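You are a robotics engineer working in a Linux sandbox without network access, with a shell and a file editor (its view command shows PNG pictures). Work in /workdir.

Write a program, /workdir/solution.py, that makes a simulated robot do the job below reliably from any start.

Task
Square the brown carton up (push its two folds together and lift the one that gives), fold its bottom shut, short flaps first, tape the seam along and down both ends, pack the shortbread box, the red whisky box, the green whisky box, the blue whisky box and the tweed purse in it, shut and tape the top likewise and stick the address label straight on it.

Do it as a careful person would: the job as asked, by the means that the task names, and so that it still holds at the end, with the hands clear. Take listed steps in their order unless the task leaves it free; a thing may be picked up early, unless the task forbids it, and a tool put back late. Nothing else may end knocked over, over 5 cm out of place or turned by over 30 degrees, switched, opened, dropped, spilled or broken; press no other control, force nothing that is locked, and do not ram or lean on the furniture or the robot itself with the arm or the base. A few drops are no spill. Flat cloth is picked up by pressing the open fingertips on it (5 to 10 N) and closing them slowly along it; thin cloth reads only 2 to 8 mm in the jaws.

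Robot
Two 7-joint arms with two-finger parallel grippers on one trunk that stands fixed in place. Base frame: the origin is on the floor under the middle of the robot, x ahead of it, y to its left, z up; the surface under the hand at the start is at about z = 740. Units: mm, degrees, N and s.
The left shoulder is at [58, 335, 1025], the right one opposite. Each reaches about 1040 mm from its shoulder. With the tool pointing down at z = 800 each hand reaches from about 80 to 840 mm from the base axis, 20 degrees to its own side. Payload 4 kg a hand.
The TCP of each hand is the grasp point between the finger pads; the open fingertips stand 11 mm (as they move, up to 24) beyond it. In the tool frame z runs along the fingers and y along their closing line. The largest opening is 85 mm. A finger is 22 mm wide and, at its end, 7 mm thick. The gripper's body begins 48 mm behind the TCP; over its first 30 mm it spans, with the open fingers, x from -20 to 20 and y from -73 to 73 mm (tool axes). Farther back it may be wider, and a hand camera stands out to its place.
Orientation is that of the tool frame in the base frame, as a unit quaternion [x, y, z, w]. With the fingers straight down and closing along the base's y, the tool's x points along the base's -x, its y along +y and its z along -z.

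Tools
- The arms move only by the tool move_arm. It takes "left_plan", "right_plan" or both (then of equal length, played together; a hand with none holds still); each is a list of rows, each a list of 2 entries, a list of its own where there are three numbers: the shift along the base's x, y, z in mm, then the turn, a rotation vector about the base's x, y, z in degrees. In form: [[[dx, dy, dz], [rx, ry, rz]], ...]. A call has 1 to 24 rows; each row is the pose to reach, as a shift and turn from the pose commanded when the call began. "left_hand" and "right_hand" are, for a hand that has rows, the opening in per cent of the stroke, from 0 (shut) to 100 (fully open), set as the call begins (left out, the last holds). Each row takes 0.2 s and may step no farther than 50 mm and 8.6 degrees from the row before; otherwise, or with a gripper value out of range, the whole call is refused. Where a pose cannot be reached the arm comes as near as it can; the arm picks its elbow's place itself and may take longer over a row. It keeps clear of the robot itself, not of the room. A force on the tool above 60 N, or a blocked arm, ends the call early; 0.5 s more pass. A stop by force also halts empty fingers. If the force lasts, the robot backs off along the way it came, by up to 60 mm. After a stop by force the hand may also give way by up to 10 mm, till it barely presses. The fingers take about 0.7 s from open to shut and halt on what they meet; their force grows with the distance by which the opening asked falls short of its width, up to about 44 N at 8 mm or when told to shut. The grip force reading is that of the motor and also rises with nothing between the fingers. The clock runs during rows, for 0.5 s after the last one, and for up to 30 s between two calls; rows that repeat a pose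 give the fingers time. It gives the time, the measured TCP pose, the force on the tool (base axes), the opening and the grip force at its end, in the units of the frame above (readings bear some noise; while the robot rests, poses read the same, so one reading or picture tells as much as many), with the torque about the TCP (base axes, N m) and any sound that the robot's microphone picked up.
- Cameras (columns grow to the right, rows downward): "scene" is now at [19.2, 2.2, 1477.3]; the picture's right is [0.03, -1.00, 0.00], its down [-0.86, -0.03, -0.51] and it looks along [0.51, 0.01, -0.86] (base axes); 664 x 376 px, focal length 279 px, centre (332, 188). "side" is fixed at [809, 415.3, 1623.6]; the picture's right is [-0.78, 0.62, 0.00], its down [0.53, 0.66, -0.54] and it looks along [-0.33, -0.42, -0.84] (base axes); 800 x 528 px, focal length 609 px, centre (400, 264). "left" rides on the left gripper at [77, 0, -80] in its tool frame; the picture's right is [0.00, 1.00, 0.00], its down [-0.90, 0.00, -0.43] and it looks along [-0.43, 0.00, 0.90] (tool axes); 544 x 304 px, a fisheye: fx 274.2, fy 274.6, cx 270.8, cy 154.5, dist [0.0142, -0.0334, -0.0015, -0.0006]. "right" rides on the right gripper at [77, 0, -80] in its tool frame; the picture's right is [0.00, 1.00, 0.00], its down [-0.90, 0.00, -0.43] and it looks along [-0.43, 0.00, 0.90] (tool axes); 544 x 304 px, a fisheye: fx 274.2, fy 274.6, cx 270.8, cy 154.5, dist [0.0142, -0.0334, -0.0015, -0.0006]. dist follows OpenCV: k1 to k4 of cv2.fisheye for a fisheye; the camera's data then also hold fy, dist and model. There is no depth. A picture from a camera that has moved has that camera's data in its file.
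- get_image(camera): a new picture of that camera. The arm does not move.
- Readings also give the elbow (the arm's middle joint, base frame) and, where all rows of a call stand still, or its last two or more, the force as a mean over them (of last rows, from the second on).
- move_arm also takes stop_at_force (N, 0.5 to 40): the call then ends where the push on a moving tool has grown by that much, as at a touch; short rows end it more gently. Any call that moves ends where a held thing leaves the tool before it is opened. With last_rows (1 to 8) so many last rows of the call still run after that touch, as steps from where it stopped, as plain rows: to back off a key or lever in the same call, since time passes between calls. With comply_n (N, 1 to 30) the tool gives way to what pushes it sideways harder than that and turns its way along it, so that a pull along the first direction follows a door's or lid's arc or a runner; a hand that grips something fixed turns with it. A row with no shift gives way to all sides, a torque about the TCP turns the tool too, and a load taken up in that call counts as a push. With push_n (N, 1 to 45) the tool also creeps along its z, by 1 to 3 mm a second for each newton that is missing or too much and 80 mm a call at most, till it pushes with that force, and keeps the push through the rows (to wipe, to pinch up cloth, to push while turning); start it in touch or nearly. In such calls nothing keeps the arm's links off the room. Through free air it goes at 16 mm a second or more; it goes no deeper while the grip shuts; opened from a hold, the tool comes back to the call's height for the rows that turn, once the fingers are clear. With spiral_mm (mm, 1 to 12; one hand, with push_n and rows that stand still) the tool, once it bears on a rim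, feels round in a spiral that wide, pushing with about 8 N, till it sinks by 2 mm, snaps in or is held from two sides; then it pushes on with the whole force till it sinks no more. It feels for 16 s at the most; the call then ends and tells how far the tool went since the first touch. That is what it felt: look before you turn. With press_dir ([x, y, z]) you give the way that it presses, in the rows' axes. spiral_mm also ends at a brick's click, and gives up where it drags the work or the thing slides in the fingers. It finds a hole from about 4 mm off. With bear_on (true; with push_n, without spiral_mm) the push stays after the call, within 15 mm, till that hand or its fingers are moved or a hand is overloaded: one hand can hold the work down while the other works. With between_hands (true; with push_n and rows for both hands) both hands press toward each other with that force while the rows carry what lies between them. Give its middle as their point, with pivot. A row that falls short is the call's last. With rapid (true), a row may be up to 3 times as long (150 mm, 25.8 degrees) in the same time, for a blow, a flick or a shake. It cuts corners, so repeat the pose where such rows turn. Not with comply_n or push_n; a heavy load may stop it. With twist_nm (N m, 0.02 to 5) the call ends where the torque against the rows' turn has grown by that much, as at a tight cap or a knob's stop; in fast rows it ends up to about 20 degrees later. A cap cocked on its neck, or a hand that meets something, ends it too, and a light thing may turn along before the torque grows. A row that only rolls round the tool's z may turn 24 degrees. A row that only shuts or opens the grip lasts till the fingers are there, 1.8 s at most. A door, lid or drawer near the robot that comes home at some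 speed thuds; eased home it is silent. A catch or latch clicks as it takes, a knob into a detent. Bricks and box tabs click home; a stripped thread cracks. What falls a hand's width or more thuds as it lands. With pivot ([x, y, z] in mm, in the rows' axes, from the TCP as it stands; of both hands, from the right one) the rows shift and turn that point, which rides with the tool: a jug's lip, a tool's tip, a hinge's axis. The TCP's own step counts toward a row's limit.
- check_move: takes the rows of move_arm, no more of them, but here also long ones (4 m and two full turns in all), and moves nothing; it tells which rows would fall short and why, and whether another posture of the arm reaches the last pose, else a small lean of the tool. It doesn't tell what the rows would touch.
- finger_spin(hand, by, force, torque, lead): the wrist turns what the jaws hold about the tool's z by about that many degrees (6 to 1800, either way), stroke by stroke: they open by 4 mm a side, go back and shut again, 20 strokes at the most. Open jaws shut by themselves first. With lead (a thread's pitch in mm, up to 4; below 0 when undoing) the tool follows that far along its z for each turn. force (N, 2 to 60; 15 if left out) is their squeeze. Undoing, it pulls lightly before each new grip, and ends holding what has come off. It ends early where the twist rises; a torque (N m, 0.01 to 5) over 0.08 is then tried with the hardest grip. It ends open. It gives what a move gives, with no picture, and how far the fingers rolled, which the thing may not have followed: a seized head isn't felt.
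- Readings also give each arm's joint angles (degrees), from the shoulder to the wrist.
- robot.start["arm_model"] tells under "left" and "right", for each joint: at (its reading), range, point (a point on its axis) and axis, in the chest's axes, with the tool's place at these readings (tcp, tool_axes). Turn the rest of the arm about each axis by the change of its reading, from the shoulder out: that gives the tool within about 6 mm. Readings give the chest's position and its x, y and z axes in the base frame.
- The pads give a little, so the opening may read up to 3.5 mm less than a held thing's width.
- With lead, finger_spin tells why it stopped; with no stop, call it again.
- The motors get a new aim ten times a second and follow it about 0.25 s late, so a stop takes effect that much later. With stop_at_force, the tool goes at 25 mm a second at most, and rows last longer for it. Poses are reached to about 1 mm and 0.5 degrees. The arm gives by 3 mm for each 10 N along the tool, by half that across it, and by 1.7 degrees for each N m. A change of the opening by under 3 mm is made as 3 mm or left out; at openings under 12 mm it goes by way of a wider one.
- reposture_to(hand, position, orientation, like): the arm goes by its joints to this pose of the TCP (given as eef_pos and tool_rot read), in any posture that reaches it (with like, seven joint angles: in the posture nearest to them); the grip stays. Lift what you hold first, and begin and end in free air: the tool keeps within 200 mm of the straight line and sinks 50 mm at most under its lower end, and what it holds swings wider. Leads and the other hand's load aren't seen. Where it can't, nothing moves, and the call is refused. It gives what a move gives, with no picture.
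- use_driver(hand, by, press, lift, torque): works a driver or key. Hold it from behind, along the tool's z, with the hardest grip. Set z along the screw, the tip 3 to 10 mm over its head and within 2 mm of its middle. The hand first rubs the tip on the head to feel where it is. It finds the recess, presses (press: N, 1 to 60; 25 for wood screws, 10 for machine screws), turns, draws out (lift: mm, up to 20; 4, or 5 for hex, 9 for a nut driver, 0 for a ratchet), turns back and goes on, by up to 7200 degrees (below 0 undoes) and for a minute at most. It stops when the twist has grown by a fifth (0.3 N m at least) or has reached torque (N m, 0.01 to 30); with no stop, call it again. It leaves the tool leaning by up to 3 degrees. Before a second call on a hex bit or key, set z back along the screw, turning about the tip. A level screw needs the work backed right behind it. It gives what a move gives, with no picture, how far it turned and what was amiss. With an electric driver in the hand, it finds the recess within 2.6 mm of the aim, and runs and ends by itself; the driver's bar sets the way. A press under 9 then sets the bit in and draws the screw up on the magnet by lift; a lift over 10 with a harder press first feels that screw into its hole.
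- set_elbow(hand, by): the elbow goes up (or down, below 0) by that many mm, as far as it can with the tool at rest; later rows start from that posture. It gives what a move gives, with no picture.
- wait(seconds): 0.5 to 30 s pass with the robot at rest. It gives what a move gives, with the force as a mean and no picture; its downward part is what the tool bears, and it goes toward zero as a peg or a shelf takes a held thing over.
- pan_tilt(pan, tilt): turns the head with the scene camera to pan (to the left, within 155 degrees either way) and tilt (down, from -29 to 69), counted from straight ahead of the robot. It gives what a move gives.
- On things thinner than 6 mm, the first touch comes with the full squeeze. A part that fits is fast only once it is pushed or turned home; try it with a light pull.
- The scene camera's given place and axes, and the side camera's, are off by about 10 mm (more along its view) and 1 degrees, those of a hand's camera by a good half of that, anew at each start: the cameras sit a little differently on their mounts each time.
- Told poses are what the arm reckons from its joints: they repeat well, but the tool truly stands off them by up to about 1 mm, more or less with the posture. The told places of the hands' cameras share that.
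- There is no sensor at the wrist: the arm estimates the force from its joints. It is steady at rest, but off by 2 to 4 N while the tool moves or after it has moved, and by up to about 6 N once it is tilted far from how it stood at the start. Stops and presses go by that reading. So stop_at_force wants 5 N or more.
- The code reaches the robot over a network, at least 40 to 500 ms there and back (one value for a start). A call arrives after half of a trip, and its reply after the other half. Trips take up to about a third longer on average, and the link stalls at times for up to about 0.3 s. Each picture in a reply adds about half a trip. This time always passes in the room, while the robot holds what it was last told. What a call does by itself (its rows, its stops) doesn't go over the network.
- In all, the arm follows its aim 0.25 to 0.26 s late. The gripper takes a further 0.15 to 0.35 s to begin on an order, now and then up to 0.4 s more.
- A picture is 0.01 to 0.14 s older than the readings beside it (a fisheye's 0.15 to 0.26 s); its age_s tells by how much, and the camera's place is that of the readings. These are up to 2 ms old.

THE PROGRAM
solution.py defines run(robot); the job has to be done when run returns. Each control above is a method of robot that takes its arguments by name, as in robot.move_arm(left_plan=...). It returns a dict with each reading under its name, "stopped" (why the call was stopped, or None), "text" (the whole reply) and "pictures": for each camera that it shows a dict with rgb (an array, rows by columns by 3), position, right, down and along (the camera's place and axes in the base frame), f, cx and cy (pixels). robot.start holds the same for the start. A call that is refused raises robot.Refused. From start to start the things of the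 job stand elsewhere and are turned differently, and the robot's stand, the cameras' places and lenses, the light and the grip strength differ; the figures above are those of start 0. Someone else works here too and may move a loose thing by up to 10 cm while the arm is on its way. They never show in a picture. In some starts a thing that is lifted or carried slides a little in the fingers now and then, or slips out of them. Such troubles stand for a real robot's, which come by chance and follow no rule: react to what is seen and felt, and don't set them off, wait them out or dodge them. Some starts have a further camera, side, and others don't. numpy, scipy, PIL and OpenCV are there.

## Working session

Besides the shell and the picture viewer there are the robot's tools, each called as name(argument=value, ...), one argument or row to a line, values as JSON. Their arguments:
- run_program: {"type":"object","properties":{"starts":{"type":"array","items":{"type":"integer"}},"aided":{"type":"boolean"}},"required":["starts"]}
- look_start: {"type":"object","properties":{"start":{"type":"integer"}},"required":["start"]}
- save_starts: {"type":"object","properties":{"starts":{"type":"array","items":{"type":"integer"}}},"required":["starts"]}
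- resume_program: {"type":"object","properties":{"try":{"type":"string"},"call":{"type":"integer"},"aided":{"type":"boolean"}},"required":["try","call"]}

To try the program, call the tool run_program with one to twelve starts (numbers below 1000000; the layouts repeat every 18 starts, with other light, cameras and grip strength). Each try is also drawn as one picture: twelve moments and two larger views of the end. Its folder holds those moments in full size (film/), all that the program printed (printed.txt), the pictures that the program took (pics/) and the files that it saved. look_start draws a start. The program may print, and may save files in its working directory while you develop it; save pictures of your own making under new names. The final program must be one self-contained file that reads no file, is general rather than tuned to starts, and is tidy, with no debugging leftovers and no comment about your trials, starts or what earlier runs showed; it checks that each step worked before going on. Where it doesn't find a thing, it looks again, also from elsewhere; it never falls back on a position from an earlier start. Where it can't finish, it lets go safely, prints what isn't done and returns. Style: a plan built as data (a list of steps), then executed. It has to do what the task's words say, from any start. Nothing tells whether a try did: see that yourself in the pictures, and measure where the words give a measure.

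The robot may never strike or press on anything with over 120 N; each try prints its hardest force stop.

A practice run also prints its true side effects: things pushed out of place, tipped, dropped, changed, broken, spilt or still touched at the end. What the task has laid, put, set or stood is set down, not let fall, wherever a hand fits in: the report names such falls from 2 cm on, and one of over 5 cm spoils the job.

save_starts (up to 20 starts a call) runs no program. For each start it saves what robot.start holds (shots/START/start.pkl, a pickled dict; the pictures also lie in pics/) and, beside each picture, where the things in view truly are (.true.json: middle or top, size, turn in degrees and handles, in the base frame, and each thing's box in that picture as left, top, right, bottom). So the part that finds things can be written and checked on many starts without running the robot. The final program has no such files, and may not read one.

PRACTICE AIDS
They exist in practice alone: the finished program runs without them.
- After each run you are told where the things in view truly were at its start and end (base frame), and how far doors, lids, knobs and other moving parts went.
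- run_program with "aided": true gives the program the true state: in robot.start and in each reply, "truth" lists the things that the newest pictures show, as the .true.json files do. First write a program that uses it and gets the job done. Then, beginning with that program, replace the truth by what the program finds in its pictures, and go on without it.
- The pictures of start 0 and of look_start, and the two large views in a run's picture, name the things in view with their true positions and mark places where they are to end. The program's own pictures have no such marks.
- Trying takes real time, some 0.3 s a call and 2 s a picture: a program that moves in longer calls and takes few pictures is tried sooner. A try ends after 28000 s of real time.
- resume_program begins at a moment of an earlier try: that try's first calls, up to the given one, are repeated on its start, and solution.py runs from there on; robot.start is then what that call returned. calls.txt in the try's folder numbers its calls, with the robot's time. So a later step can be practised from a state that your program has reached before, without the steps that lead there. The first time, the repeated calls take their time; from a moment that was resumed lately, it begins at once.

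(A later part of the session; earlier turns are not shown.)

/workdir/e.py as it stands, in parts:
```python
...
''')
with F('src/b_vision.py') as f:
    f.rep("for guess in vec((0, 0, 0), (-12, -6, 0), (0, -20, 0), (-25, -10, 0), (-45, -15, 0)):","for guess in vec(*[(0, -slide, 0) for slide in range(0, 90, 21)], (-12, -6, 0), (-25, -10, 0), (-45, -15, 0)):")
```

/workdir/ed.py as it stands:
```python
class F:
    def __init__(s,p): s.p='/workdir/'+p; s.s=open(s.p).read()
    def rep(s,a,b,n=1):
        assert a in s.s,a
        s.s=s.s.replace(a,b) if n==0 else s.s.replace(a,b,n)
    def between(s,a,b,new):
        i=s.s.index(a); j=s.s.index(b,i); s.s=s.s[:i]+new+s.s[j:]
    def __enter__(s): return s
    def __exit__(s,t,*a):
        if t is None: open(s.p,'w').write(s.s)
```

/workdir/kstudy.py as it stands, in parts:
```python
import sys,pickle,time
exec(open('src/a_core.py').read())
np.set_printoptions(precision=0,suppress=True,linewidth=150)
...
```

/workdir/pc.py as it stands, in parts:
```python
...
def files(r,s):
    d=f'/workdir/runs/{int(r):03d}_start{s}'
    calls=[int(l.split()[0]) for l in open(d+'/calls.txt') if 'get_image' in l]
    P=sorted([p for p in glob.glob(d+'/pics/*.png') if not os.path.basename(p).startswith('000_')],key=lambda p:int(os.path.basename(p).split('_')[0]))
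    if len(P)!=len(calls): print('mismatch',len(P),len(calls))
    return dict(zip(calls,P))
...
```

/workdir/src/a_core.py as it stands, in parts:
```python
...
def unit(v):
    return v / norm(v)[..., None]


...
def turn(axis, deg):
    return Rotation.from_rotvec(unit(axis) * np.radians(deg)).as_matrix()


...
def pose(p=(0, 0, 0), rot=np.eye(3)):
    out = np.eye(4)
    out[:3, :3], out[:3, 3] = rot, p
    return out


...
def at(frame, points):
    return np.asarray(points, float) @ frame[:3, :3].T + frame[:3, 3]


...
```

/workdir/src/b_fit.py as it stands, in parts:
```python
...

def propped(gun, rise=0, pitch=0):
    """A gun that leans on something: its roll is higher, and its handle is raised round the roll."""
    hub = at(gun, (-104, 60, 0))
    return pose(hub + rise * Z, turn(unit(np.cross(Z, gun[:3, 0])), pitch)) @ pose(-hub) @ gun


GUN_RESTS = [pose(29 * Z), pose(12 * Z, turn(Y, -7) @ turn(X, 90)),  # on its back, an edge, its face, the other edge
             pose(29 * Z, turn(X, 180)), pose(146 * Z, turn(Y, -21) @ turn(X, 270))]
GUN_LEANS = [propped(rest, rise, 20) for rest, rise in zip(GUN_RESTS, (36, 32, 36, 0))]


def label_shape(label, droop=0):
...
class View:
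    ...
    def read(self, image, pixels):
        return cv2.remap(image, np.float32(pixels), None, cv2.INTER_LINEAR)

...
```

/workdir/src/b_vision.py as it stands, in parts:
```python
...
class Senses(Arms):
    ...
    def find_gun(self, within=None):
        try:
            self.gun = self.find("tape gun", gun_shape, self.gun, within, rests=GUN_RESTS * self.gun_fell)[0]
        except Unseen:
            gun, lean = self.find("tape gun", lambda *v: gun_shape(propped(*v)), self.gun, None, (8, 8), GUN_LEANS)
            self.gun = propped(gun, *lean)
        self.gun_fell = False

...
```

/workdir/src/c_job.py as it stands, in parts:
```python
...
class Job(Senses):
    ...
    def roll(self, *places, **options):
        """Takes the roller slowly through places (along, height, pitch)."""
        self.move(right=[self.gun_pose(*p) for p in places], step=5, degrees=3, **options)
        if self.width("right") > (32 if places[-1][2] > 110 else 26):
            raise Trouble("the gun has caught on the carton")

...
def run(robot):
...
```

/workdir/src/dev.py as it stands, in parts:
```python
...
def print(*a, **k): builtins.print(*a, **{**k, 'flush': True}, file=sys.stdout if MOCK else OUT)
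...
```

run_program(
  starts=[136,127,128,131,126,121,122,124],
  aided=true,
)

```text
start 136: the program ran to its end; ended at 880 s after 414 calls; force stops 1, the hardest at 60 N; side effects: none; picture: runs/091_start136/film.png
truly, at the start (base frame, mm): brown carton middle [389.0, 147.0, 742.0], turned -91.0 degrees; shortbread box middle [490.0, 382.0, 758.0], turned 77.0 degrees; brown carton inside top [344.0, 148.0, 818.0], turned -91.0 degrees; whisky box middle [327.0, 381.0, 758.0], turned -165.0 degrees; whisky box middle [626.0, 224.0, 758.0], turned 68.0 degrees; whisky box middle [419.0, 356.0, 758.0], turned -93.0 degrees; tweed purse middle [648.0, 407.0, 752.0], turned 45.0 degrees; address label middle [631.0, -218.0, 815.0], turned -91.0 degrees; brown carton back wall middle [385.0, -3.0, 751.0], turned to 178.0 degrees (shut 90.0, open 0.0); brown carton back bottom flap middle [297.0, -1.0, 751.0], turned to 0.0 degrees (shut 90.0, open 0.0); brown carton back top flap middle [474.0, -5.0, 751.0], turned to 0.0 degrees (shut 90.0, open 0.0); blue connector middle [417.0, 496.0, 748.0], turned 179.0 degrees; red connector middle [367.0, 497.0, 748.0], turned 179.0 degrees; brown carton left wall middle [389.0, 182.0, 748.0], turned to 2.0 degrees (shut 90.0, open 0.0); brown carton front bottom flap middle [300.0, 149.0, 742.0], turned to 0.0 degrees (shut 90.0, open 0.0); white connector middle [317.0, 498.0, 748.0], turned 179.0 degrees
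truly, at the end (base frame, mm): brown carton middle [383.0, 275.0, 866.0], turned -168.0 degrees; shortbread box middle [489.0, 392.0, 758.0], turned 79.0 degrees; brown carton inside top [399.0, 200.0, 911.0], turned -168.0 degrees; whisky box middle [327.0, 381.0, 758.0], turned -165.0 degrees; whisky box middle [628.0, 224.0, 758.0], turned 70.0 degrees; whisky box middle [425.0, 387.0, 758.0], turned -94.0 degrees; tweed purse middle [648.0, 407.0, 752.0], turned 45.0 degrees; address label middle [631.0, -218.0, 815.0], turned -91.0 degrees; brown carton left bottom flap middle [468.0, 216.0, 913.0], turned to 90.0 degrees (shut 90.0, open 0.0); brown carton left wall middle [505.0, 223.0, 866.0], turned to 87.4 degrees (shut 90.0, open 0.0); brown carton front bottom flap middle [391.0, 238.0, 917.0], turned to 90.3 degrees (shut 90.0, open 0.0); brown carton back bottom flap middle [401.0, 161.0, 917.0], turned to 90.3 degrees (shut 90.0, open 0.0); brown carton back wall middle [409.0, 124.0, 866.0], turned to 92.6 degrees (shut 90.0, open 0.0); brown carton left top flap middle [505.0, 223.0, 782.0], turned to 0.7 degrees (shut 90.0, open 0.0); brown carton right bottom flap middle [324.0, 182.0, 913.0], turned to 90.4 degrees (shut 90.0, open 0.0); brown carton front top flap middle [383.0, 275.0, 778.0], turned to 0.9 degrees (shut 90.0, open 0.0)
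truly, parts that move: brown carton back wall turns from 90 (shut) to 0 (open) degrees: 178 at the start, 45 to 178 on the way, 92.6 at the end; brown carton back bottom flap turns from 90 (shut) to 0 (open) degrees: 0 at the start, 0 to 90.3 on the way, 90.3 at the end; brown carton back top flap turns from 90 (shut) to 0 (open) degrees: 0 at the start, 0 to 2 on the way, 1.3 at the end; brown carton left wall turns from 90 (shut) to 0 (open) degrees: 2 at the start, 2 to 96.6 on the way, 87.4 at the end; brown carton front bottom flap turns from 90 (shut) to 0 (open) degrees: 0 at the start, -0.4 to 90.3 on the way, 90.3 at the end; brown carton front top flap turns from 90 (shut) to 0 (open) degrees: 0 at the start, -0.6 to 0.9 on the way, 0.9 at the end; brown carton left bottom flap turns from 90 (shut) to 0 (open) degrees: 0 at the start, 0 to 147.9 on the way, 90 at the end; brown carton left top flap turns from 90 (shut) to 0 (open) degrees: 0 at the start, 0 to 0.7 on the way, 0.7 at the end
DROP travel 0.24 228 w 31
  draw True 885 -142,114 290
DROP return_gun 2/30 388 w 29

start 127: the program ran to its end; ended at 1335 s after 580 calls; force stops 0; side effects: none; picture: runs/091_start127/film.png
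truly, at the start (base frame, mm): brown carton middle [442.0, 50.0, 742.0], turned -95.0 degrees; shortbread box middle [674.0, 105.0, 758.0], turned 13.0 degrees; brown carton inside top [397.0, 54.0, 818.0], turned -95.0 degrees; whisky box middle [348.0, 270.0, 758.0], turned -96.0 degrees; whisky box middle [417.0, 263.0, 758.0], turned -94.0 degrees; whisky box middle [487.0, 257.0, 758.0], turned -97.0 degrees; tweed purse middle [627.0, 5.0, 752.0], turned -96.0 degrees; address label middle [657.0, -332.0, 815.0], turned -95.0 degrees; brown carton back wall middle [428.0, -99.0, 751.0], turned to 178.0 degrees (shut 90.0, open 0.0); brown carton back top flap middle [516.0, -108.0, 751.0], turned to 0.0 degrees (shut 90.0, open 0.0); brown carton right wall middle [424.0, -134.0, 744.0], turned to 2.0 degrees (shut 90.0, open 0.0); red connector middle [446.0, 400.0, 748.0], turned 175.0 degrees; blue connector middle [496.0, 396.0, 748.0], turned 175.0 degrees; brown carton back bottom flap middle [339.0, -91.0, 751.0], turned to 0.0 degrees (shut 90.0, open 0.0); white connector middle [396.0, 405.0, 748.0], turned 175.0 degrees; brown carton right bottom flap middle [340.0, -126.0, 744.0], turned to -0.0 degrees (shut 90.0, open 0.0)
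truly, at the end (base frame, mm): brown carton middle [407.0, 103.0, 866.0], turned -164.0 degrees; shortbread box middle [674.0, 105.0, 758.0], turned 13.0 degrees; brown carton inside top [428.0, 29.0, 911.0], turned -164.0 degrees; whisky box middle [348.0, 270.0, 758.0], turned -96.0 degrees; whisky box middle [418.0, 267.0, 758.0], turned -94.0 degrees; whisky box middle [487.0, 257.0, 758.0], turned -97.0 degrees; tweed purse middle [627.0, 5.0, 752.0], turned -96.0 degrees; address label middle [657.0, -332.0, 815.0], turned -95.0 degrees; brown carton left bottom flap middle [496.0, 50.0, 913.0], turned to 90.5 degrees (shut 90.0, open 0.0); brown carton left wall middle [533.0, 60.0, 866.0], turned to 88.1 degrees (shut 90.0, open 0.0); brown carton front bottom flap middle [417.0, 66.0, 917.0], turned to 90.3 degrees (shut 90.0, open 0.0); brown carton back bottom flap middle [434.0, -9.0, 917.0], turned to 90.3 degrees (shut 90.0, open 0.0); brown carton back wall middle [445.0, -46.0, 866.0], turned to 91.9 degrees (shut 90.0, open 0.0); brown carton left top flap middle [533.0, 60.0, 782.0], turned to 0.0 degrees (shut 90.0, open 0.0); brown carton right bottom flap middle [355.0, 7.0, 913.0], turned to 90.3 degrees (shut 90.0, open 0.0); brown carton back top flap middle [445.0, -45.0, 778.0], turned to 0.6 degrees (shut 90.0, open 0.0)
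truly, parts that move: brown carton back wall turns from 90 (shut) to 0 (open) degrees: 178 at the start, 46.1 to 178 on the way, 91.9 at the end; brown carton back top flap turns from 90 (shut) to 0 (open) degrees: 0 at the start, -0.5 to 1.3 on the way, 0.6 at the end; brown carton right wall turns from 90 (shut) to 0 (open) degrees: 2 at the start, 2 to 133.9 on the way, 88.1 at the end; brown carton back bottom flap turns from 90 (shut) to 0 (open) degrees: 0 at the start, -0.6 to 90.4 on the way, 90.3 at the end; brown carton right bottom flap turns from 90 (shut) to 0 (open) degrees: -0 at the start, -0 to 149.5 on the way, 90.3 at the end; brown carton front bottom flap turns from 90 (shut) to 0 (open) degrees: 0 at the start, 0 to 90.3 on the way, 90.3 at the end; brown carton left wall turns from 90 (shut) to 0 (open) degrees: 2 at the start, 2 to 96.7 on the way, 88.1 at the end; brown carton left bottom flap turns from 90 (shut) to 0 (open) degrees: 0 at the start, 0 to 149.4 on the way, 90.5 at the end
DROP travel 0.57 243 w 0
DROP return_gun 5/30 379 w 22

start 128: the program ran to its end; ended at 2322 s after 956 calls; force stops 0; side effects: none; picture: runs/091_start128/film.png
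truly, at the start (base frame, mm): brown carton middle [503.0, 200.0, 742.0], turned -87.0 degrees; shortbread box middle [741.0, 212.0, 758.0], turned 91.0 degrees; brown carton inside top [458.0, 198.0, 818.0], turned -87.0 degrees; whisky box middle [379.0, 404.0, 758.0], turned -88.0 degrees; whisky box middle [448.0, 408.0, 758.0], turned -86.0 degrees; whisky box middle [706.0, 312.0, 758.0], turned 17.0 degrees; tweed purse middle [761.0, 431.0, 752.0], turned -17.0 degrees; address label middle [770.0, -147.0, 815.0], turned -87.0 degrees; blue connector middle [507.0, 550.0, 748.0], turned -177.0 degrees; red connector middle [457.0, 547.0, 748.0], turned -177.0 degrees; white connector middle [407.0, 545.0, 748.0], turned -177.0 degrees; brown carton back bottom flap middle [421.0, 46.0, 751.0], turned to 0.0 degrees (shut 90.0, open 0.0); yellow connector middle [359.0, 543.0, 748.0], turned -177.0 degrees; brown carton right bottom flap middle [427.0, 11.0, 744.0], turned to -0.0 degrees (shut 90.0, open 0.0); brown carton back wall middle [510.0, 51.0, 751.0], turned to 178.0 degrees (shut 90.0, open 0.0); brown carton right wall middle [512.0, 15.0, 744.0], turned to 2.0 degrees (shut 90.0, open 0.0)
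truly, at the end (base frame, mm): brown carton middle [442.0, 269.0, 866.0], turned -172.0 degrees; shortbread box middle [741.0, 212.0, 758.0], turned 91.0 degrees; brown carton inside top [453.0, 193.0, 911.0], turned -172.0 degrees; whisky box middle [379.0, 404.0, 758.0], turned -88.0 degrees; whisky box middle [449.0, 412.0, 758.0], turned -86.0 degrees; whisky box middle [706.0, 312.0, 758.0], turned 17.0 degrees; tweed purse middle [761.0, 431.0, 752.0], turned -17.0 degrees; address label middle [770.0, -147.0, 815.0], turned -87.0 degrees; brown carton left bottom flap middle [522.0, 204.0, 913.0], turned to 90.0 degrees (shut 90.0, open 0.0); brown carton left wall middle [561.0, 207.0, 866.0], turned to 87.4 degrees (shut 90.0, open 0.0); brown carton front bottom flap middle [448.0, 231.0, 917.0], turned to 90.3 degrees (shut 90.0, open 0.0); brown carton back bottom flap middle [452.0, 153.0, 917.0], turned to 90.3 degrees (shut 90.0, open 0.0); brown carton back wall middle [457.0, 116.0, 866.0], turned to 92.6 degrees (shut 90.0, open 0.0); brown carton left top flap middle [561.0, 207.0, 782.0], turned to 0.0 degrees (shut 90.0, open 0.0); brown carton right bottom flap middle [377.0, 181.0, 913.0], turned to 90.0 degrees (shut 90.0, open 0.0); brown carton back top flap middle [457.0, 116.0, 778.0], turned to 0.8 degrees (shut 90.0, open 0.0)
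truly, parts that move: brown carton back bottom flap turns from 90 (shut) to 0 (open) degrees: 0 at the start, 0 to 90.3 on the way, 90.3 at the end; brown carton right bottom flap turns from 90 (shut) to 0 (open) degrees: -0 at the start, -0 to 148.8 on the way, 90 at the end; brown carton back wall turns from 90 (shut) to 0 (open) degrees: 178 at the start, 45 to 178 on the way, 92.6 at the end; brown carton right wall turns from 90 (shut) to 0 (open) degrees: 2 at the start, 2 to 135 on the way, 87.4 at the end; brown carton front bottom flap turns from 90 (shut) to 0 (open) degrees: 0 at the start, 0 to 90.3 on the way, 90.3 at the end; brown carton left bottom flap turns from 90 (shut) to 0 (open) degrees: 0 at the start, 0 to 148.6 on the way, 90 at the end; brown carton left top flap turns from 90 (shut) to 0 (open) degrees: 0 at the start, 0 to 0 on the way, 0 at the end; brown carton left wall turns from 90 (shut) to 0 (open) degrees: 2 at the start, 2 to 97.3 on the way, 87.4 at the end
DROP travel 0.89 225 w 0
  draw True 658 -122,-40 299
DROP return_gun 8/30 402 w 22
  draw True 18545 -280,180 782
  draw True 6207 -260,59 799

start 131: the program ran to its end; ended at 2145 s after 789 calls; force stops 0; side effects: none; picture: runs/091_start131/film.png
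truly, at the start (base frame, mm): brown carton middle [451.0, 76.0, 742.0], turned -94.0 degrees; shortbread box middle [559.0, 239.0, 758.0], turned -25.0 degrees; brown carton inside top [407.0, 79.0, 818.0], turned -94.0 degrees; whisky box middle [352.0, 294.0, 758.0], turned -94.0 degrees; whisky box middle [422.0, 289.0, 758.0], turned -92.0 degrees; whisky box middle [638.0, 70.0, 758.0], turned -131.0 degrees; tweed purse middle [674.0, 221.0, 752.0], turned -114.0 degrees; address label middle [675.0, -301.0, 815.0], turned -94.0 degrees; brown carton back wall middle [441.0, -74.0, 751.0], turned to 178.0 degrees (shut 90.0, open 0.0); brown carton back top flap middle [529.0, -80.0, 751.0], turned to 0.0 degrees (shut 90.0, open 0.0); brown carton right wall middle [438.0, -109.0, 744.0], turned to 2.0 degrees (shut 90.0, open 0.0); red connector middle [448.0, 426.0, 748.0], turned 176.0 degrees; blue connector middle [498.0, 423.0, 748.0], turned 176.0 degrees; white connector middle [398.0, 430.0, 748.0], turned 176.0 degrees; brown carton back bottom flap middle [352.0, -67.0, 751.0], turned to 0.0 degrees (shut 90.0, open 0.0); brown carton right bottom flap middle [354.0, -103.0, 744.0], turned to -0.0 degrees (shut 90.0, open 0.0)
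truly, at the end (base frame, mm): brown carton middle [419.0, 115.0, 866.0], turned -164.0 degrees; shortbread box middle [563.0, 247.0, 758.0], turned -23.0 degrees; brown carton inside top [440.0, 42.0, 911.0], turned -164.0 degrees; whisky box middle [352.0, 294.0, 758.0], turned -94.0 degrees; whisky box middle [422.0, 289.0, 758.0], turned -92.0 degrees; whisky box middle [638.0, 70.0, 758.0], turned -131.0 degrees; tweed purse middle [674.0, 221.0, 752.0], turned -114.0 degrees; address label middle [675.0, -301.0, 815.0], turned -94.0 degrees; oak stave middle [453.0, -405.0, 815.0], turned -4.0 degrees; oak stave middle [451.0, -442.0, 815.0], turned -4.0 degrees; oak stave middle [448.0, -479.0, 815.0], turned -4.0 degrees; oak stave middle [446.0, -516.0, 815.0], turned -4.0 degrees; oak stave middle [517.0, -409.0, 815.0], turned -4.0 degrees; oak stave middle [443.0, -552.0, 815.0], turned -4.0 degrees; oak stave middle [515.0, -446.0, 815.0], turned -4.0 degrees; oak stave middle [512.0, -483.0, 815.0], turned -4.0 degrees
truly, parts that move: brown carton back wall turns from 90 (shut) to 0 (open) degrees: 178 at the start, 46.5 to 178 on the way, 92.6 at the end; brown carton back top flap turns from 90 (shut) to 0 (open) degrees: 0 at the start, 0 to 1.6 on the way, 1.3 at the end; brown carton right wall turns from 90 (shut) to 0 (open) degrees: 2 at the start, 2 to 133.5 on the way, 87.4 at the end; brown carton back bottom flap turns from 90 (shut) to 0 (open) degrees: 0 at the start, 0 to 88.2 on the way, 51.4 at the end; brown carton right bottom flap turns from 90 (shut) to 0 (open) degrees: -0 at the start, -0 to 148.3 on the way, 89.9 at the end; brown carton front bottom flap turns from 90 (shut) to 0 (open) degrees: 0 at the start, -0.2 to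 85.4 on the way, 49.5 at the end; brown carton left bottom flap turns from 90 (shut) to 0 (open) degrees: 0 at the start, 0 to 149.5 on the way, 90.7 at the end; brown carton left wall turns from 90 (shut) to 0 (open) degrees: 2 at the start, 2 to 96.6 on the way, 87.4 at the end
DROP travel 0.90 260 w 0
FAILED tape1

start 126: the program ran to its end; ended at 1232 s after 486 calls; force stops 0; side effects: none; picture: runs/091_start126/film.png
truly, at the start (base frame, mm): brown carton middle [483.0, -17.0, 742.0], turned -86.0 degrees; shortbread box middle [566.0, 215.0, 758.0], turned -105.0 degrees; brown carton inside top [439.0, -21.0, 818.0], turned -86.0 degrees; whisky box middle [333.0, 197.0, 758.0], turned 94.0 degrees; whisky box middle [403.0, 183.0, 758.0], turned -85.0 degrees; whisky box middle [678.0, 57.0, 758.0], turned -149.0 degrees; tweed purse middle [722.0, 212.0, 752.0], turned 54.0 degrees; address label middle [710.0, -386.0, 815.0], turned -101.0 degrees; brown carton back wall middle [495.0, -167.0, 751.0], turned to 178.0 degrees (shut 90.0, open 0.0); brown carton back top flap middle [583.0, -160.0, 751.0], turned to 0.0 degrees (shut 90.0, open 0.0); brown carton back bottom flap middle [406.0, -173.0, 751.0], turned to 0.0 degrees (shut 90.0, open 0.0); red tape gun middle [486.0, -361.0, 769.0], turned -9.0 degrees; brown carton front top flap middle [572.0, -10.0, 742.0], turned to 0.0 degrees (shut 90.0, open 0.0); brown carton front bottom flap middle [395.0, -24.0, 742.0], turned to 0.0 degrees (shut 90.0, open 0.0); brown carton left wall middle [481.0, 18.0, 748.0], turned to 2.0 degrees (shut 90.0, open 0.0); brown carton left top flap middle [565.0, 24.0, 748.0], turned to 0.0 degrees (shut 90.0, open 0.0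)
truly, at the end (base frame, mm): brown carton middle [389.0, 18.0, 866.0], turned -162.0 degrees; shortbread box middle [566.0, 215.0, 758.0], turned -105.0 degrees; brown carton inside top [413.0, -55.0, 911.0], turned -162.0 degrees; whisky box middle [331.0, 201.0, 758.0], turned 95.0 degrees; whisky box middle [402.0, 206.0, 758.0], turned -89.0 degrees; whisky box middle [678.0, 57.0, 758.0], turned -149.0 degrees; tweed purse middle [722.0, 212.0, 752.0], turned 54.0 degrees; address label middle [710.0, -386.0, 815.0], turned -101.0 degrees; brown carton left bottom flap middle [480.0, -32.0, 913.0], turned to 90.3 degrees (shut 90.0, open 0.0); brown carton left wall middle [516.0, -22.0, 866.0], turned to 87.5 degrees (shut 90.0, open 0.0); brown carton front bottom flap middle [401.0, -19.0, 917.0], turned to 90.3 degrees (shut 90.0, open 0.0); brown carton back bottom flap middle [419.0, -94.0, 917.0], turned to 90.3 degrees (shut 90.0, open 0.0); brown carton back wall middle [431.0, -130.0, 866.0], turned to 92.5 degrees (shut 90.0, open 0.0); brown carton left top flap middle [516.0, -22.0, 782.0], turned to 0.0 degrees (shut 90.0, open 0.0); brown carton right bottom flap middle [340.0, -81.0, 913.0], turned to 90.3 degrees (shut 90.0, open 0.0); brown carton front top flap middle [389.0, 17.0, 778.0], turned to 1.6 degrees (shut 90.0, open 0.0)
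truly, parts that move: brown carton back wall turns from 90 (shut) to 0 (open) degrees: 178 at the start, 45 to 178 on the way, 92.5 at the end; brown carton back top flap turns from 90 (shut) to 0 (open) degrees: 0 at the start, -0.4 to 0.9 on the way, 0.6 at the end; brown carton back bottom flap turns from 90 (shut) to 0 (open) degrees: 0 at the start, -0.4 to 90.3 on the way, 90.3 at the end; brown carton front top flap turns from 90 (shut) to 0 (open) degrees: 0 at the start, 0 to 1.8 on the way, 1.6 at the end; brown carton front bottom flap turns from 90 (shut) to 0 (open) degrees: 0 at the start, -0.2 to 90.3 on the way, 90.3 at the end; brown carton left wall turns from 90 (shut) to 0 (open) degrees: 2 at the start, 2 to 96.9 on the way, 87.5 at the end; brown carton left top flap turns from 90 (shut) to 0 (open) degrees: 0 at the start, 0 to 0 on the way, 0 at the end; brown carton left bottom flap turns from 90 (shut) to 0 (open) degrees: 0 at the start, 0 to 148.8 on the way, 90.3 at the end
DROP travel 0.60 221 w 0
DROP return_gun 7/29 320 w 0

start 121: the program ran to its end; ended at 855 s after 384 calls; force stops 0; side effects: none; picture: runs/091_start121/film.png
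truly, at the start (base frame, mm): brown carton middle [441.0, 85.0, 742.0], turned -87.0 degrees; shortbread box middle [562.0, 400.0, 758.0], turned -172.0 degrees; brown carton inside top [397.0, 83.0, 818.0], turned -87.0 degrees; whisky box middle [318.0, 290.0, 758.0], turned -88.0 degrees; whisky box middle [388.0, 293.0, 758.0], turned -86.0 degrees; whisky box middle [622.0, 166.0, 758.0], turned -57.0 degrees; tweed purse middle [494.0, 293.0, 752.0], turned -140.0 degrees; address label middle [708.0, -263.0, 815.0], turned -87.0 degrees; blue connector middle [447.0, 435.0, 748.0], turned -177.0 degrees; brown carton back bottom flap middle [360.0, -69.0, 751.0], turned to 0.0 degrees (shut 90.0, open 0.0); red connector middle [397.0, 432.0, 748.0], turned -177.0 degrees; brown carton back wall middle [448.0, -65.0, 751.0], turned to 178.0 degrees (shut 90.0, open 0.0); line chart middle [742.0, 695.0, 873.0], turned -87.0 degrees; brown carton front bottom flap middle [353.0, 81.0, 742.0], turned to 0.0 degrees (shut 90.0, open 0.0); brown carton left bottom flap middle [355.0, 116.0, 748.0], turned to 0.0 degrees (shut 90.0, open 0.0); brown carton left wall middle [440.0, 120.0, 748.0], turned to 2.0 degrees (shut 90.0, open 0.0)
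truly, at the end (base frame, mm): brown carton middle [390.0, 61.0, 866.0], turned -156.0 degrees; shortbread box middle [562.0, 400.0, 758.0], turned -172.0 degrees; brown carton inside top [422.0, -9.0, 911.0], turned -156.0 degrees; whisky box middle [318.0, 290.0, 758.0], turned -88.0 degrees; whisky box middle [387.0, 295.0, 758.0], turned -86.0 degrees; whisky box middle [630.0, 172.0, 758.0], turned -66.0 degrees; tweed purse middle [494.0, 293.0, 752.0], turned -140.0 degrees; address label middle [708.0, -263.0, 815.0], turned -87.0 degrees; brown carton left bottom flap middle [485.0, 22.0, 913.0], turned to 90.3 degrees (shut 90.0, open 0.0); brown carton left wall middle [521.0, 36.0, 866.0], turned to 87.5 degrees (shut 90.0, open 0.0); brown carton front bottom flap middle [406.0, 26.0, 917.0], turned to 90.3 degrees (shut 90.0, open 0.0); brown carton back bottom flap middle [432.0, -47.0, 917.0], turned to 90.3 degrees (shut 90.0, open 0.0); brown carton back wall middle [447.0, -82.0, 866.0], turned to 92.5 degrees (shut 90.0, open 0.0); brown carton left top flap middle [520.0, 35.0, 782.0], turned to 1.1 degrees (shut 90.0, open 0.0); brown carton right bottom flap middle [352.0, -42.0, 913.0], turned to 90.4 degrees (shut 90.0, open 0.0); brown carton front top flap middle [391.0, 60.0, 778.0], turned to 1.9 degrees (shut 90.0, open 0.0)
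truly, parts that move: brown carton back bottom flap turns from 90 (shut) to 0 (open) degrees: 0 at the start, 0 to 90.3 on the way, 90.3 at the end; brown carton back wall turns from 90 (shut) to 0 (open) degrees: 178 at the start, 45.9 to 178 on the way, 92.5 at the end; brown carton front bottom flap turns from 90 (shut) to 0 (open) degrees: 0 at the start, 0 to 90.3 on the way, 90.3 at the end; brown carton left bottom flap turns from 90 (shut) to 0 (open) degrees: 0 at the start, 0 to 148.8 on the way, 90.3 at the end; brown carton left wall turns from 90 (shut) to 0 (open) degrees: 2 at the start, 2 to 96.4 on the way, 87.5 at the end; brown carton back top flap turns from 90 (shut) to 0 (open) degrees: 0 at the start, -0.4 to 1.1 on the way, 0.7 at the end; brown carton right bottom flap turns from 90 (shut) to 0 (open) degrees: -0 at the start, -0 to 149 on the way, 90.4 at the end; brown carton right wall turns from 90 (shut) to 0 (open) degrees: 2 at the start, 2 to 134.1 on the way, 87.5 at the end
DROP travel 0.68 232 w 0
  draw True 500 -7,70 251
DROP return_gun 13/30 359 w 22

start 122: the program ran to its end; ended at 2056 s after 771 calls; force stops 0; side effects: tape gun on the floor; picture: runs/091_start122/film.png
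truly, at the start (base frame, mm): brown carton middle [482.0, 162.0, 742.0], turned -51.0 degrees; shortbread box middle [742.0, 459.0, 758.0], turned -78.0 degrees; brown carton inside top [447.0, 134.0, 818.0], turned -51.0 degrees; whisky box middle [373.0, 352.0, 758.0], turned 95.0 degrees; whisky box middle [511.0, 377.0, 758.0], turned -44.0 degrees; whisky box middle [647.0, 376.0, 758.0], turned -37.0 degrees; tweed purse middle [750.0, 201.0, 752.0], turned 32.0 degrees; address label middle [842.0, -158.0, 815.0], turned -102.0 degrees; red connector middle [439.0, 520.0, 748.0], turned -174.0 degrees; white connector middle [390.0, 514.0, 748.0], turned -174.0 degrees; brown carton front bottom flap middle [413.0, 105.0, 742.0], turned to 0.0 degrees (shut 90.0, open 0.0); brown carton left bottom flap middle [394.0, 135.0, 748.0], turned to 0.0 degrees (shut 90.0, open 0.0); blue connector middle [489.0, 526.0, 748.0], turned -174.0 degrees; brown carton back bottom flap middle [508.0, -10.0, 751.0], turned to 0.0 degrees (shut 90.0, open 0.0); yellow connector middle [342.0, 509.0, 748.0], turned -174.0 degrees; brown carton left wall middle [459.0, 189.0, 748.0], turned to 2.0 degrees (shut 90.0, open 0.0)
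truly, at the end (base frame, mm): brown carton middle [400.0, 300.0, 866.0], turned -150.0 degrees; shortbread box middle [742.0, 459.0, 758.0], turned -78.0 degrees; brown carton inside top [438.0, 234.0, 911.0], turned -150.0 degrees; whisky box middle [373.0, 352.0, 758.0], turned 95.0 degrees; whisky box middle [511.0, 377.0, 758.0], turned -44.0 degrees; whisky box middle [647.0, 376.0, 758.0], turned -37.0 degrees; tweed purse middle [750.0, 201.0, 752.0], turned 32.0 degrees; address label middle [842.0, -158.0, 815.0], turned -102.0 degrees; brown carton front bottom flap middle [415.0, 274.0, 941.0], turned to 50.8 degrees (shut 90.0, open 0.0); brown carton right bottom flap middle [373.0, 193.0, 913.0], turned to 90.8 degrees (shut 90.0, open 0.0); brown carton left bottom flap middle [498.0, 270.0, 913.0], turned to 90.3 degrees (shut 90.0, open 0.0); brown carton back bottom flap middle [457.0, 189.0, 942.0], turned to 50.2 degrees (shut 90.0, open 0.0); brown carton right wall middle [339.0, 175.0, 866.0], turned to 87.4 degrees (shut 90.0, open 0.0); brown carton back wall middle [471.0, 164.0, 866.0], turned to 92.6 degrees (shut 90.0, open 0.0); yellow connector middle [342.0, 509.0, 748.0], turned -174.0 degrees; white connector middle [390.0, 514.0, 748.0], turned -174.0 degrees
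truly, parts that move: brown carton front bottom flap turns from 90 (shut) to 0 (open) degrees: 0 at the start, 0 to 87.6 on the way, 50.8 at the end; brown carton left bottom flap turns from 90 (shut) to 0 (open) degrees: 0 at the start, 0 to 148.9 on the way, 90.3 at the end; brown carton back bottom flap turns from 90 (shut) to 0 (open) degrees: 0 at the start, 0 to 86.6 on the way, 50.2 at the end; brown carton left wall turns from 90 (shut) to 0 (open) degrees: 2 at the start, 2 to 97.3 on the way, 87.4 at the end; brown carton back wall turns from 90 (shut) to 0 (open) degrees: 178 at the start, 45 to 178 on the way, 92.6 at the end; brown carton back top flap turns from 90 (shut) to 0 (open) degrees: 0 at the start, -0.1 to 2.2 on the way, 0.7 at the end; brown carton left top flap turns from 90 (shut) to 0 (open) degrees: 0 at the start, 0 to 0 on the way, 0 at the end; brown carton front top flap turns from 90 (shut) to 0 (open) degrees: 0 at the start, -0.6 to 1 on the way, 0.9 at the end
DROP travel 0.73 241 w 0
  draw True 1087 -183,39 265
FAILED tape1

start 124: the program ran to its end; ended at 971 s after 410 calls; force stops 0; side effects: none; picture: runs/091_start124/film.png
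truly, at the start (base frame, mm): brown carton middle [469.0, 168.0, 742.0], turned -86.0 degrees; shortbread box middle [665.0, 208.0, 758.0], turned 137.0 degrees; brown carton inside top [425.0, 165.0, 818.0], turned -86.0 degrees; whisky box middle [340.0, 369.0, 758.0], turned -86.0 degrees; whisky box middle [409.0, 374.0, 758.0], turned -84.0 degrees; whisky box middle [479.0, 379.0, 758.0], turned -87.0 degrees; tweed purse middle [657.0, 433.0, 752.0], turned -124.0 degrees; address label middle [745.0, -172.0, 815.0], turned -86.0 degrees; brown carton back bottom flap middle [392.0, 12.0, 751.0], turned to 0.0 degrees (shut 90.0, open 0.0); brown carton right bottom flap middle [398.0, -23.0, 744.0], turned to -0.0 degrees (shut 90.0, open 0.0); brown carton back wall middle [480.0, 19.0, 751.0], turned to 178.0 degrees (shut 90.0, open 0.0); brown carton right wall middle [483.0, -17.0, 744.0], turned to 2.0 degrees (shut 90.0, open 0.0); blue connector middle [464.0, 518.0, 748.0], turned -176.0 degrees; red connector middle [414.0, 514.0, 748.0], turned -176.0 degrees; white connector middle [365.0, 510.0, 748.0], turned -176.0 degrees; red tape gun middle [523.0, -168.0, 769.0], turned 4.0 degrees
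truly, at the end (base frame, mm): brown carton middle [446.0, 122.0, 866.0], turned -163.0 degrees; shortbread box middle [665.0, 208.0, 758.0], turned 137.0 degrees; brown carton inside top [469.0, 49.0, 911.0], turned -163.0 degrees; whisky box middle [339.0, 373.0, 758.0], turned -86.0 degrees; whisky box middle [409.0, 374.0, 758.0], turned -84.0 degrees; whisky box middle [479.0, 382.0, 758.0], turned -87.0 degrees; tweed purse middle [657.0, 433.0, 752.0], turned -124.0 degrees; address label middle [745.0, -172.0, 815.0], turned -86.0 degrees; brown carton left bottom flap middle [535.0, 72.0, 913.0], turned to 90.8 degrees (shut 90.0, open 0.0); brown carton left wall middle [572.0, 81.0, 866.0], turned to 87.4 degrees (shut 90.0, open 0.0); brown carton front bottom flap middle [457.0, 86.0, 917.0], turned to 90.3 degrees (shut 90.0, open 0.0); brown carton back bottom flap middle [474.0, 10.0, 917.0], turned to 90.3 degrees (shut 90.0, open 0.0); brown carton back wall middle [485.0, -26.0, 866.0], turned to 92.6 degrees (shut 90.0, open 0.0); brown carton left top flap middle [572.0, 81.0, 782.0], turned to 0.0 degrees (shut 90.0, open 0.0); brown carton right bottom flap middle [396.0, 25.0, 913.0], turned to 90.8 degrees (shut 90.0, open 0.0); brown carton front top flap middle [446.0, 121.0, 778.0], turned to 1.6 degrees (shut 90.0, open 0.0)
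truly, parts that move: brown carton back bottom flap turns from 90 (shut) to 0 (open) degrees: 0 at the start, 0 to 90.3 on the way, 90.3 at the end; brown carton right bottom flap turns from 90 (shut) to 0 (open) degrees: -0 at the start, -0 to 149.8 on the way, 90.8 at the end; brown carton back wall turns from 90 (shut) to 0 (open) degrees: 178 at the start, 45 to 178 on the way, 92.6 at the end; brown carton right wall turns from 90 (shut) to 0 (open) degrees: 2 at the start, 2 to 135 on the way, 87.4 at the end; brown carton front bottom flap turns from 90 (shut) to 0 (open) degrees: 0 at the start, -0.2 to 90.3 on the way, 90.3 at the end; brown carton left bottom flap turns from 90 (shut) to 0 (open) degrees: 0 at the start, 0 to 149.7 on the way, 90.8 at the end; brown carton left wall turns from 90 (shut) to 0 (open) degrees: 2 at the start, 2 to 97 on the way, 87.4 at the end; brown carton back top flap turns from 90 (shut) to 0 (open) degrees: 0 at the start, -0.4 to 1.1 on the way, 0.8 at the end
DROP travel 0.28 228 w 0
  draw True 751 80,-59 256
  draw True 641 1,-120 273
DROP return_gun 18/30 385 w 22
```

```bash
cd /workdir && for s in 136 127 128 131 126 121 122 124; do echo "#$s"; python - $s <<'P'
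import sys,re
t=open(f'runs/091_start{sys.argv[1]}/out.txt').read()
t=t[t.index('== tape1'):]
t=re.sub(r"; the commanded pose is now the measured one|\(the readings are from after the stop\)|== \w+ from call \d+ t=\S+|tape1: |err \S+\]|:\d+'|'","",t)
t=re.sub(r"\[(\d+) (tape gun|carton) (\d+)% by (\S+)",lambda m:f"{m[1]}{m[2][0]}{m[3]}",t)
t=t.replace('the tape gun is not to be seen','UNSEEN').replace('put the gun away:','pga').replace('keep_taping_room','ktr').replace('lay_gun_ready','lgr')
print(re.sub(r'\s+',' ',t)[:900])
P
done
```

```text
#136
 !! 228 [tape_ready, travel] dropped held -0,0,0d 3% held -84,0,-0d 7% !! 257 [tape, move] stopped in row 9 (right hand): the force on the tool passed its limit at 60 N 274t72 281t56 293t81 304t88 319t80 held -0,-0,-4d 72% held -7,-0,-4d 81% wall 122.0 2.5 0.0 [123.9 -39.6] wall 119.0 4.2 0.0 [122.7 -40.3] wall 116.0 5.6 0.5 [121.1 -40.3] wall -122.0 0.9 0.0 [-122.8 -12.8] wall -119.0 3.3 0.0 [-121.5 -14.4] wall -116.0 4.4 0.0 [-119.6 -14.5] wall -113.0 4.8 0.5 [-118. -15.4] [-115. -50.4] [-5.5 -1.1 -2.9] 23.2 pga dropped flaps [75. 89.] tape [16. 16. 17. 20. 20. 20. 21. 21. 21. 21. 20. 21. 21. 21. 21. 22.] [10.2 10.4 9.7] 
#127
 place (175, 30, 20) 0 !! 243 [tape_ready, travel] dropped 248t80 255t65 269t74 276t72 291t84 294c94 place (175, 30, 20) 0 held 1,3,-0d 80% held 1,5,1d 90% wall 122.0 0.4 0.0 [123. -38.9] wall 119.0 2.7 0.0 [122.2 -39.5] wall 116.0 5.0 0.0 [121.1 -40. ] wall 113.0 7.1 0.0 [120.2 -40.2] wall -122.0 2.2 0.0 [-123.6 -13.8] wall -119.0 3.9 0.0 [-122.9 -14. ] wall -116.0 5.2 0.0 [-121. -14.6] wall -113.0 6.8 0.0 [-118.2 -15.4] [-118.1 -49.5] [-5.2 2.2 -6.4] 22.0 pga dropped pga the right hand fell short pga the right hand fell short !! 391 [put_gun_away] the gun is not in its place !! 401 [ktr, return_gun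] the right hand fell short !! 408 [ktr, return_gun] stopped in row 19 (right hand): the held thing left the tool 413t80 420t58 435t73 440t73 place (175, 30, 20) 0 held -4,-2,-3d 69% held -5,-2,-3d 84% wall 122.0 2.8 0.0 [124. -37.9] wall 119.0 4.9 0.0 [123.2 -38.7] wall 116.0 6.9 0.0 [121.7 
#128
 !! 225 [tape_ready, travel] dropped 266t54 284t62 292t63 308t59 318t80 held -4,-2,-0d 87% held -4,-2,0d 87% wall 122.0 3.3 0.0 [124.1 -38.8] wall 119.0 5.1 0.0 [123.4 -39.5] wall 116.0 7.2 0.0 [122.3 -40.5] wall -122.0 2.0 0.0 [-122.9 -13.4] wall -119.0 3.7 0.0 [-122.4 -14. ] wall -116.0 6.0 0.0 [-118.9 -14.5] [-118.1 -48.5] [-6.5 -0.3 -1.8] 22.0 pga dropped pga the right hand fell short pga the right hand fell short !! 414 [put_gun_away] the gun is not in its place held -33,-1,-53d 42% !! 438 [tape_ready] the gun has slid in the fingers 444c76 held -0,-2,-0d 84% held -4,-2,0d 94% wall 122.0 2.1 0.0 [123. -38.] wall 119.0 3.4 0.0 [122.4 -39.4] wall 116.0 4.8 0.0 [120.8 -39.3] wall 113.0 5.7 0.4 [119.2 -39.9] wall -122.0 5.3 0.0 [-126.6 -8.1] wall -119.0 7.9 0.4 [-122.1 -7.8] [-121.3 -42.5] [-5. -0.2 -2.3] 22.4 pga stopped (right hand): the held thing left the tool 545t51 581t57 pga UNSE
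#131
 place (175, 5, 20) 2 !! 260 [tape_ready, travel] dropped 305t58 347t49 !! 347 [ktr, lgr] UNSEEN 391t38 433t49 !! 433 [ktr, lgr] UNSEEN 478t38 520t49 !! 520 [ktr, lgr] UNSEEN 564t39 606t50 !! 606 [ktr, lgr] UNSEEN 651t39 693t50 !! 693 [ktr, lgr] UNSEEN 738t40 780t47 !! 780 [ktr, lgr] UNSEEN 
#126
 !! 221 [tape_ready, travel] dropped 226t71 254c96 held 0,1,-3d 72% held -3,1,-0d 83% wall 122.0 2.1 0.0 [124.7 -39.2] wall 119.0 3.7 0.0 [123.5 -40.1] wall 116.0 5.8 0.0 [122.2 -39.7] wall -122.0 3.2 0.0 [-123.6 -12.1] wall -119.0 6.4 0.0 [-123. -12.8] [-119.5 -47.1] [-2.9 -0.4 -2.4] 22.4 pga dropped 325t74 332t52 pga the tape gun has moved 347t49 pga stopped in row 13 (right hand): the held thing left the tool !! 376 [put_gun_away] the gun is not in its place 381t78 387t58 held -0,2,1d 83% held -2,2,1d 74% wall 122.0 3.2 0.0 [123.9 -39.6] wall 119.0 5.0 0.0 [123.1 -39.7] wall 116.0 6.7 0.0 [121.4 -39.5] wall -122.0 3.3 0.0 [-124. -11.1] wall -119.0 7.0 0.0 [-123.7 -11.5] [-123.5 -46.7] [-0.2 0.6 -2.1] 22.0 flaps [81. 94.] tape [14. 16. 16. 21. 20. 21. 21. 21. 21. 21. 22. 22. 22. 22. 22. 17.] [7. 6.2 5.7] 
#121
 !! 232 [tape_ready, travel] dropped 237t75 244t61 268t60 273t56 held 1,-1,-1d 74% held -3,-1,1d 85% wall 122.0 3.1 0.0 [123.7 -38.7] wall 119.0 5.1 0.0 [122.1 -39.3] wall 116.0 8.0 0.0 [121.5 -39.7] wall -122.0 3.6 0.0 [-124.5 -12.1] wall -119.0 6.2 0.0 [-124.3 -12. ] [-123.4 -47.7] [-7. -1.6 -0.5] 22.1 pga dropped flaps [83. 95.] tape [12. 12. 13. 21. 21. 21. 21. 22. 22. 21. 21. 22. 22. 22. 22. 22.] [8.7 9.7 8.5] 
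#122
 !! 241 [tape_ready, travel] dropped 246t67 254t77 268t79 274t77 290t66 296t68 345t30 382t35 !! 382 [ktr, lgr] UNSEEN 421t31 458t34 !! 458 [ktr, lgr] UNSEEN 497t40 534t34 !! 534 [ktr, lgr] UNSEEN 573t28 610t35 !! 610 [ktr, lgr] UNSEEN 649t30 686t34 !! 686 [ktr, lgr] UNSEEN 725t31 762t38 !! 762 [ktr, lgr] UNSEEN 
#124
 !! 228 [tape_ready, travel] dropped 243t79 259t86 298t82 301c96 place (175, -55, 12) 20 held -3,1,1d 76% held -3,1,1d 90% wall 122.0 2.3 0.0 [123.4 -38.5] wall 119.0 4.1 0.0 [122.7 -39.2] wall 116.0 8.7 0.0 [119.8 -38.1] wall -122.0 3.2 0.0 [-124.1 -13.5] wall -119.0 5.6 0.0 [-123.2 -14.9] [-122.1 -49.3] [-7.3 -1.8 -1.6] 21.9 pga dropped flaps [83. 93.] tape [19. 20. 20. 22. 22. 22. 21. 22. 23. 22. 21. 22. 22. 22. 23. 25.] [7. 6.8 6.4] 
```

```bash
cd /workdir && python - <<'P'
from pc import files
import subprocess
def near(s,ks):
    S=[k for k,v in files(91,s).items() if 'scene' in v]
    return f'91.{s}.'+','.join(str(max(x for x in S if x<=k)) for k in ks)
subprocess.run(['python','pc.py','v/a.png','5','1.0','crop=220,50,540,300',near(122,(246,268,274,290,296,315)),near(131,(268,347)),near(128,(545,740))])
P
grep -n "" runs/091_start122/log.txt | awk -F: '{print $2}' | awk '/^(27[5-9]|28[0-6]|29[7-9]|30[0-9]) /{print $1,$5,$6,$7,substr($0,index($0,"["),70)*0 "" (index($0,"stopped")?substr($0,index($0,"stopped"),60):"")}' | cut -c1-130
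```

```text
275 r775,-7,819 F0,-2,2 w72 0
276 r775,-7,774 F-1,0,4 w72 0
277 r776,-6,774 F0,0,2 w43 0
278 r720,2,902 F-1,0,1 w29 0stopped in row 11 (right hand)
279 r617,-32,1092 F-1,0,3 w29 0
280 r595,-179,1074 F-2,-1,3 w29 0
281 r603,-177,1065 F-2,-1,3 w29 0
282 r604,-177,949 F-2,0,3 w29 0
283 r399,-203,830 F0,-1,1 w29 0
284 r402,-208,804 F0,-2,0 w29 0
285 r402,-208,804 F1,-2,0 w54 0
286 r421,-244,894 F0,-2,0 w54 0
297 r792,45,819 F0,-1,2 w72 0
298 r792,45,774 F0,0,3 w72 0
299 r792,46,776 F0,0,5 w41 0
300 r641,67,1058 F0,-2,-3 w34 0
301 r595,-179,1073 F-1,-4,-2 w34 0
302 r604,-177,1062 F-1,-1,0 w34 0
303 r604,-176,1024 F-2,-1,2 w34 0stopped in row 11 (right hand)
304 r417,-199,907 F0,0,-1 w34 0stopped in row 19 (right hand)
305 r404,-208,804 F3,-2,-3 w34 0
306 r402,-208,804 F1,-2,2 w54 0
307 r421,-243,894 F0,-1,0 w54 0
308 r333,-251,1007 F0,-1,0 w54 0
309 r330,-400,1080 F1,-1,0 w54 0
```

View /workdir/v/a.png

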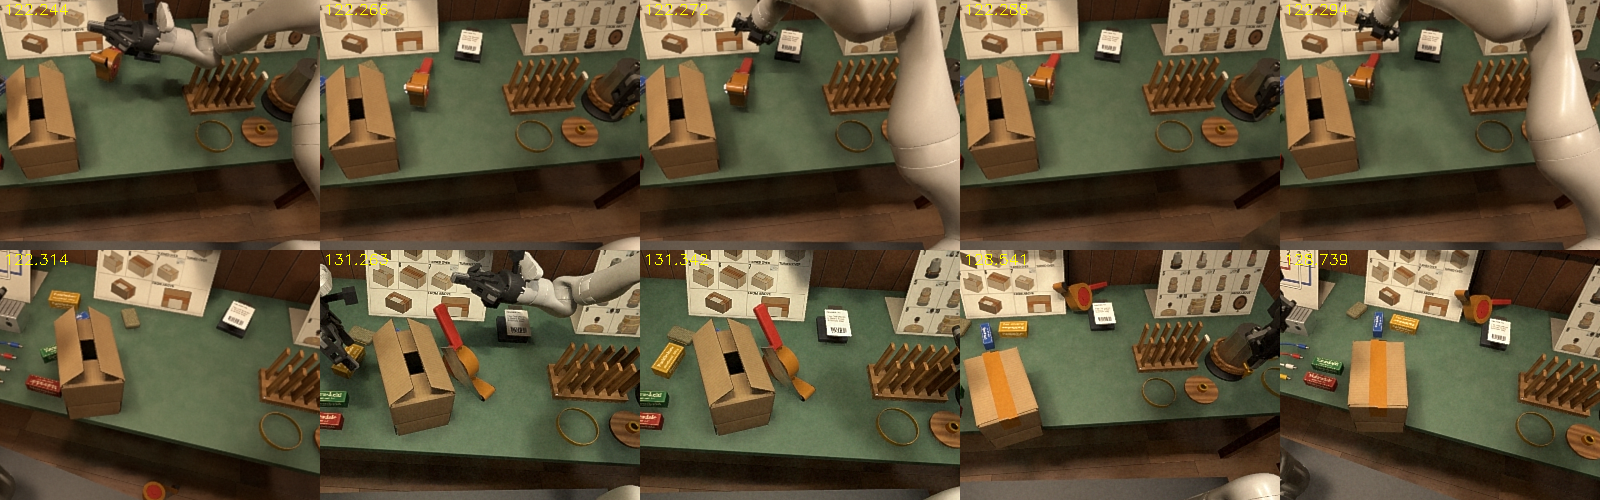

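```bash
cd /workdir && python - <<'P'
from ed import F
import re
src=[f for f in ('src/b_fit.py','src/a_core.py','src/b_vision.py') if 'def propped' in open(f).read()][0]
with F(src) as f:
    f.rep('''def propped(gun, rise=0, pitch=0):
    """A gun that leans on something: its roll is higher, and its handle is raised round the roll."""
    hub = at(gun, (-104, 60, 0))
    return pose(hub + rise * Z, turn(unit(np.cross(Z, gun[:3, 0])), pitch)) @ pose(-hub) @ gun
''','''def propped(gun, rise=0, pitch=0, heel=0):
    """A gun that leans on something: its roll is higher, its handle is raised round the roll, and it heels over."""
    hub, across = at(gun, (-104, 60, 0)), unit(np.cross(Z, gun[:3, 0]))
    return pose(hub + rise * Z, turn(np.cross(across, Z), heel) @ turn(across, pitch)) @ pose(-hub) @ gun
''')
    f.rep('''(36, 32, 36, 0))]
''','''(36, 32, 36, 0))]
GUN_LEANS += [propped(GUN_RESTS[3], 2, 68, heel) for heel in (-16, 16)]  # on its roll and its head
''')
with F('src/b_vision.py') as f:
    f.rep('None, (8, 8), GUN_LEANS)','None, (8, 8, 8), GUN_LEANS)')
P
cat replay.py | head -30; ls runs/091_start131/look_0[23]* | tail -8 | tr '\n' ' '; grep -n "def find_held_gun" -A16 src/b_vision.py | tail -8; grep "G\[" runs/091_start131/log.txt | tail -1 | grep -o "G\[[^ ]*"
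```

```text
# replay.py run [shift] : find_* on recorded looks, from a disturbed prior, against the truth
exec(open('/workdir/vis.py').read())
rng=np.random.default_rng(1)
def true_pose(L,j):
    tag=L['tag']
    if tag=='flat':
        for c in truth(L,'brown carton')[:1]: return flat_pose(*c['centre'][:2],c['yaw'])
    if tag=='gun':
        for c in truth(L,'red tape gun')[:1]: return flat_pose(*c['centre'][:2],c['yaw'])@pose((142,-51,29))
    if tag=='label':
        for c in truth(L,'address label')[:1]: return flat_pose(*c['centre'][:2],c['yaw']+90,815)
    if tag=='carton':
        for c in truth(L,'brown carton')[:1]:
            old=j.carton; new=pose(old[:3,3],turn(Z,wrap(c['yaw']-yaw_of(old),180)*(abs(old[2,0])<.5))@old[:3,:3])
            n=new[:3,1]*np.sign(new[:3,1]@(old[:3,3]-c['centre'])); w=[t['now'] for t in truth(L,'brown carton left wall')+truth(L,'brown carton right wall')]+[180-t['now'] for t in truth(L,'brown carton back wall')]
            j.corner=w[0] if w else 88
            new[:2,3]=(c['centre']+n*76.5+new[:3,0]*75*cos(j.corner))[:2]; return new
    if tag in GOODS:
        old=j.things[tag]; c=[t for t in L['truth'] if t['name'] in tag and norm(old[:3,3]-t['centre'])<40]
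        for t in c[:1]: return flat_pose(*t['centre'][:2],t['yaw'],old[2,3])
def one(run,L,S):
    j=at_look(run,L); tag=L['tag']; T=true_pose(L,j)
    if T is None: return
    a=rng.uniform(0,360); prior=moved(T,(S*cos(a),S*sin(a),rng.uniform(-1,1)*S/3)); j.notes=[]; j.note=lambda *a:j.notes.append(a)
    if tag in GOODS: j.things[tag]=prior; j.find_thing(tag,1e9); got=j.things[tag]
    else: setattr(j,tag,prior); getattr(j,'find_'+tag)(1e9); got=getattr(j,tag)
    return j,T,got,max(n[3] for n in j.notes)
if __name__=='__main__':
  for run in [r for r in RUNS if r[9:] in sys.argv[1].split(',')]:
    out=[]; E={}; t0=time.time(); n=0
runs/091_start131/look_0232.pkl runs/091_start131/look_0242.pkl runs/091_start131/look_0249.pkl runs/091_start131/look_0256.pkl runs/091_start131/look_0265.pkl runs/091_start131/look_0308.pkl runs/091_start131/look_0352.pkl runs/091_start131/look_0394.pkl 156-            fits.append((share - 0.04 * guess.any(), grip(guess + values)))
157-            if share > 0.7:
158-                break
159-        self.in_hand = max(fits, key=lambda f: f[0])[1]
160-        self.load["right"] = [gun_balls(self.in_hand)]
161-
162-    def find_held_label(self):
163-        def grip(v):
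G[536,-91,827]y-136t90
```

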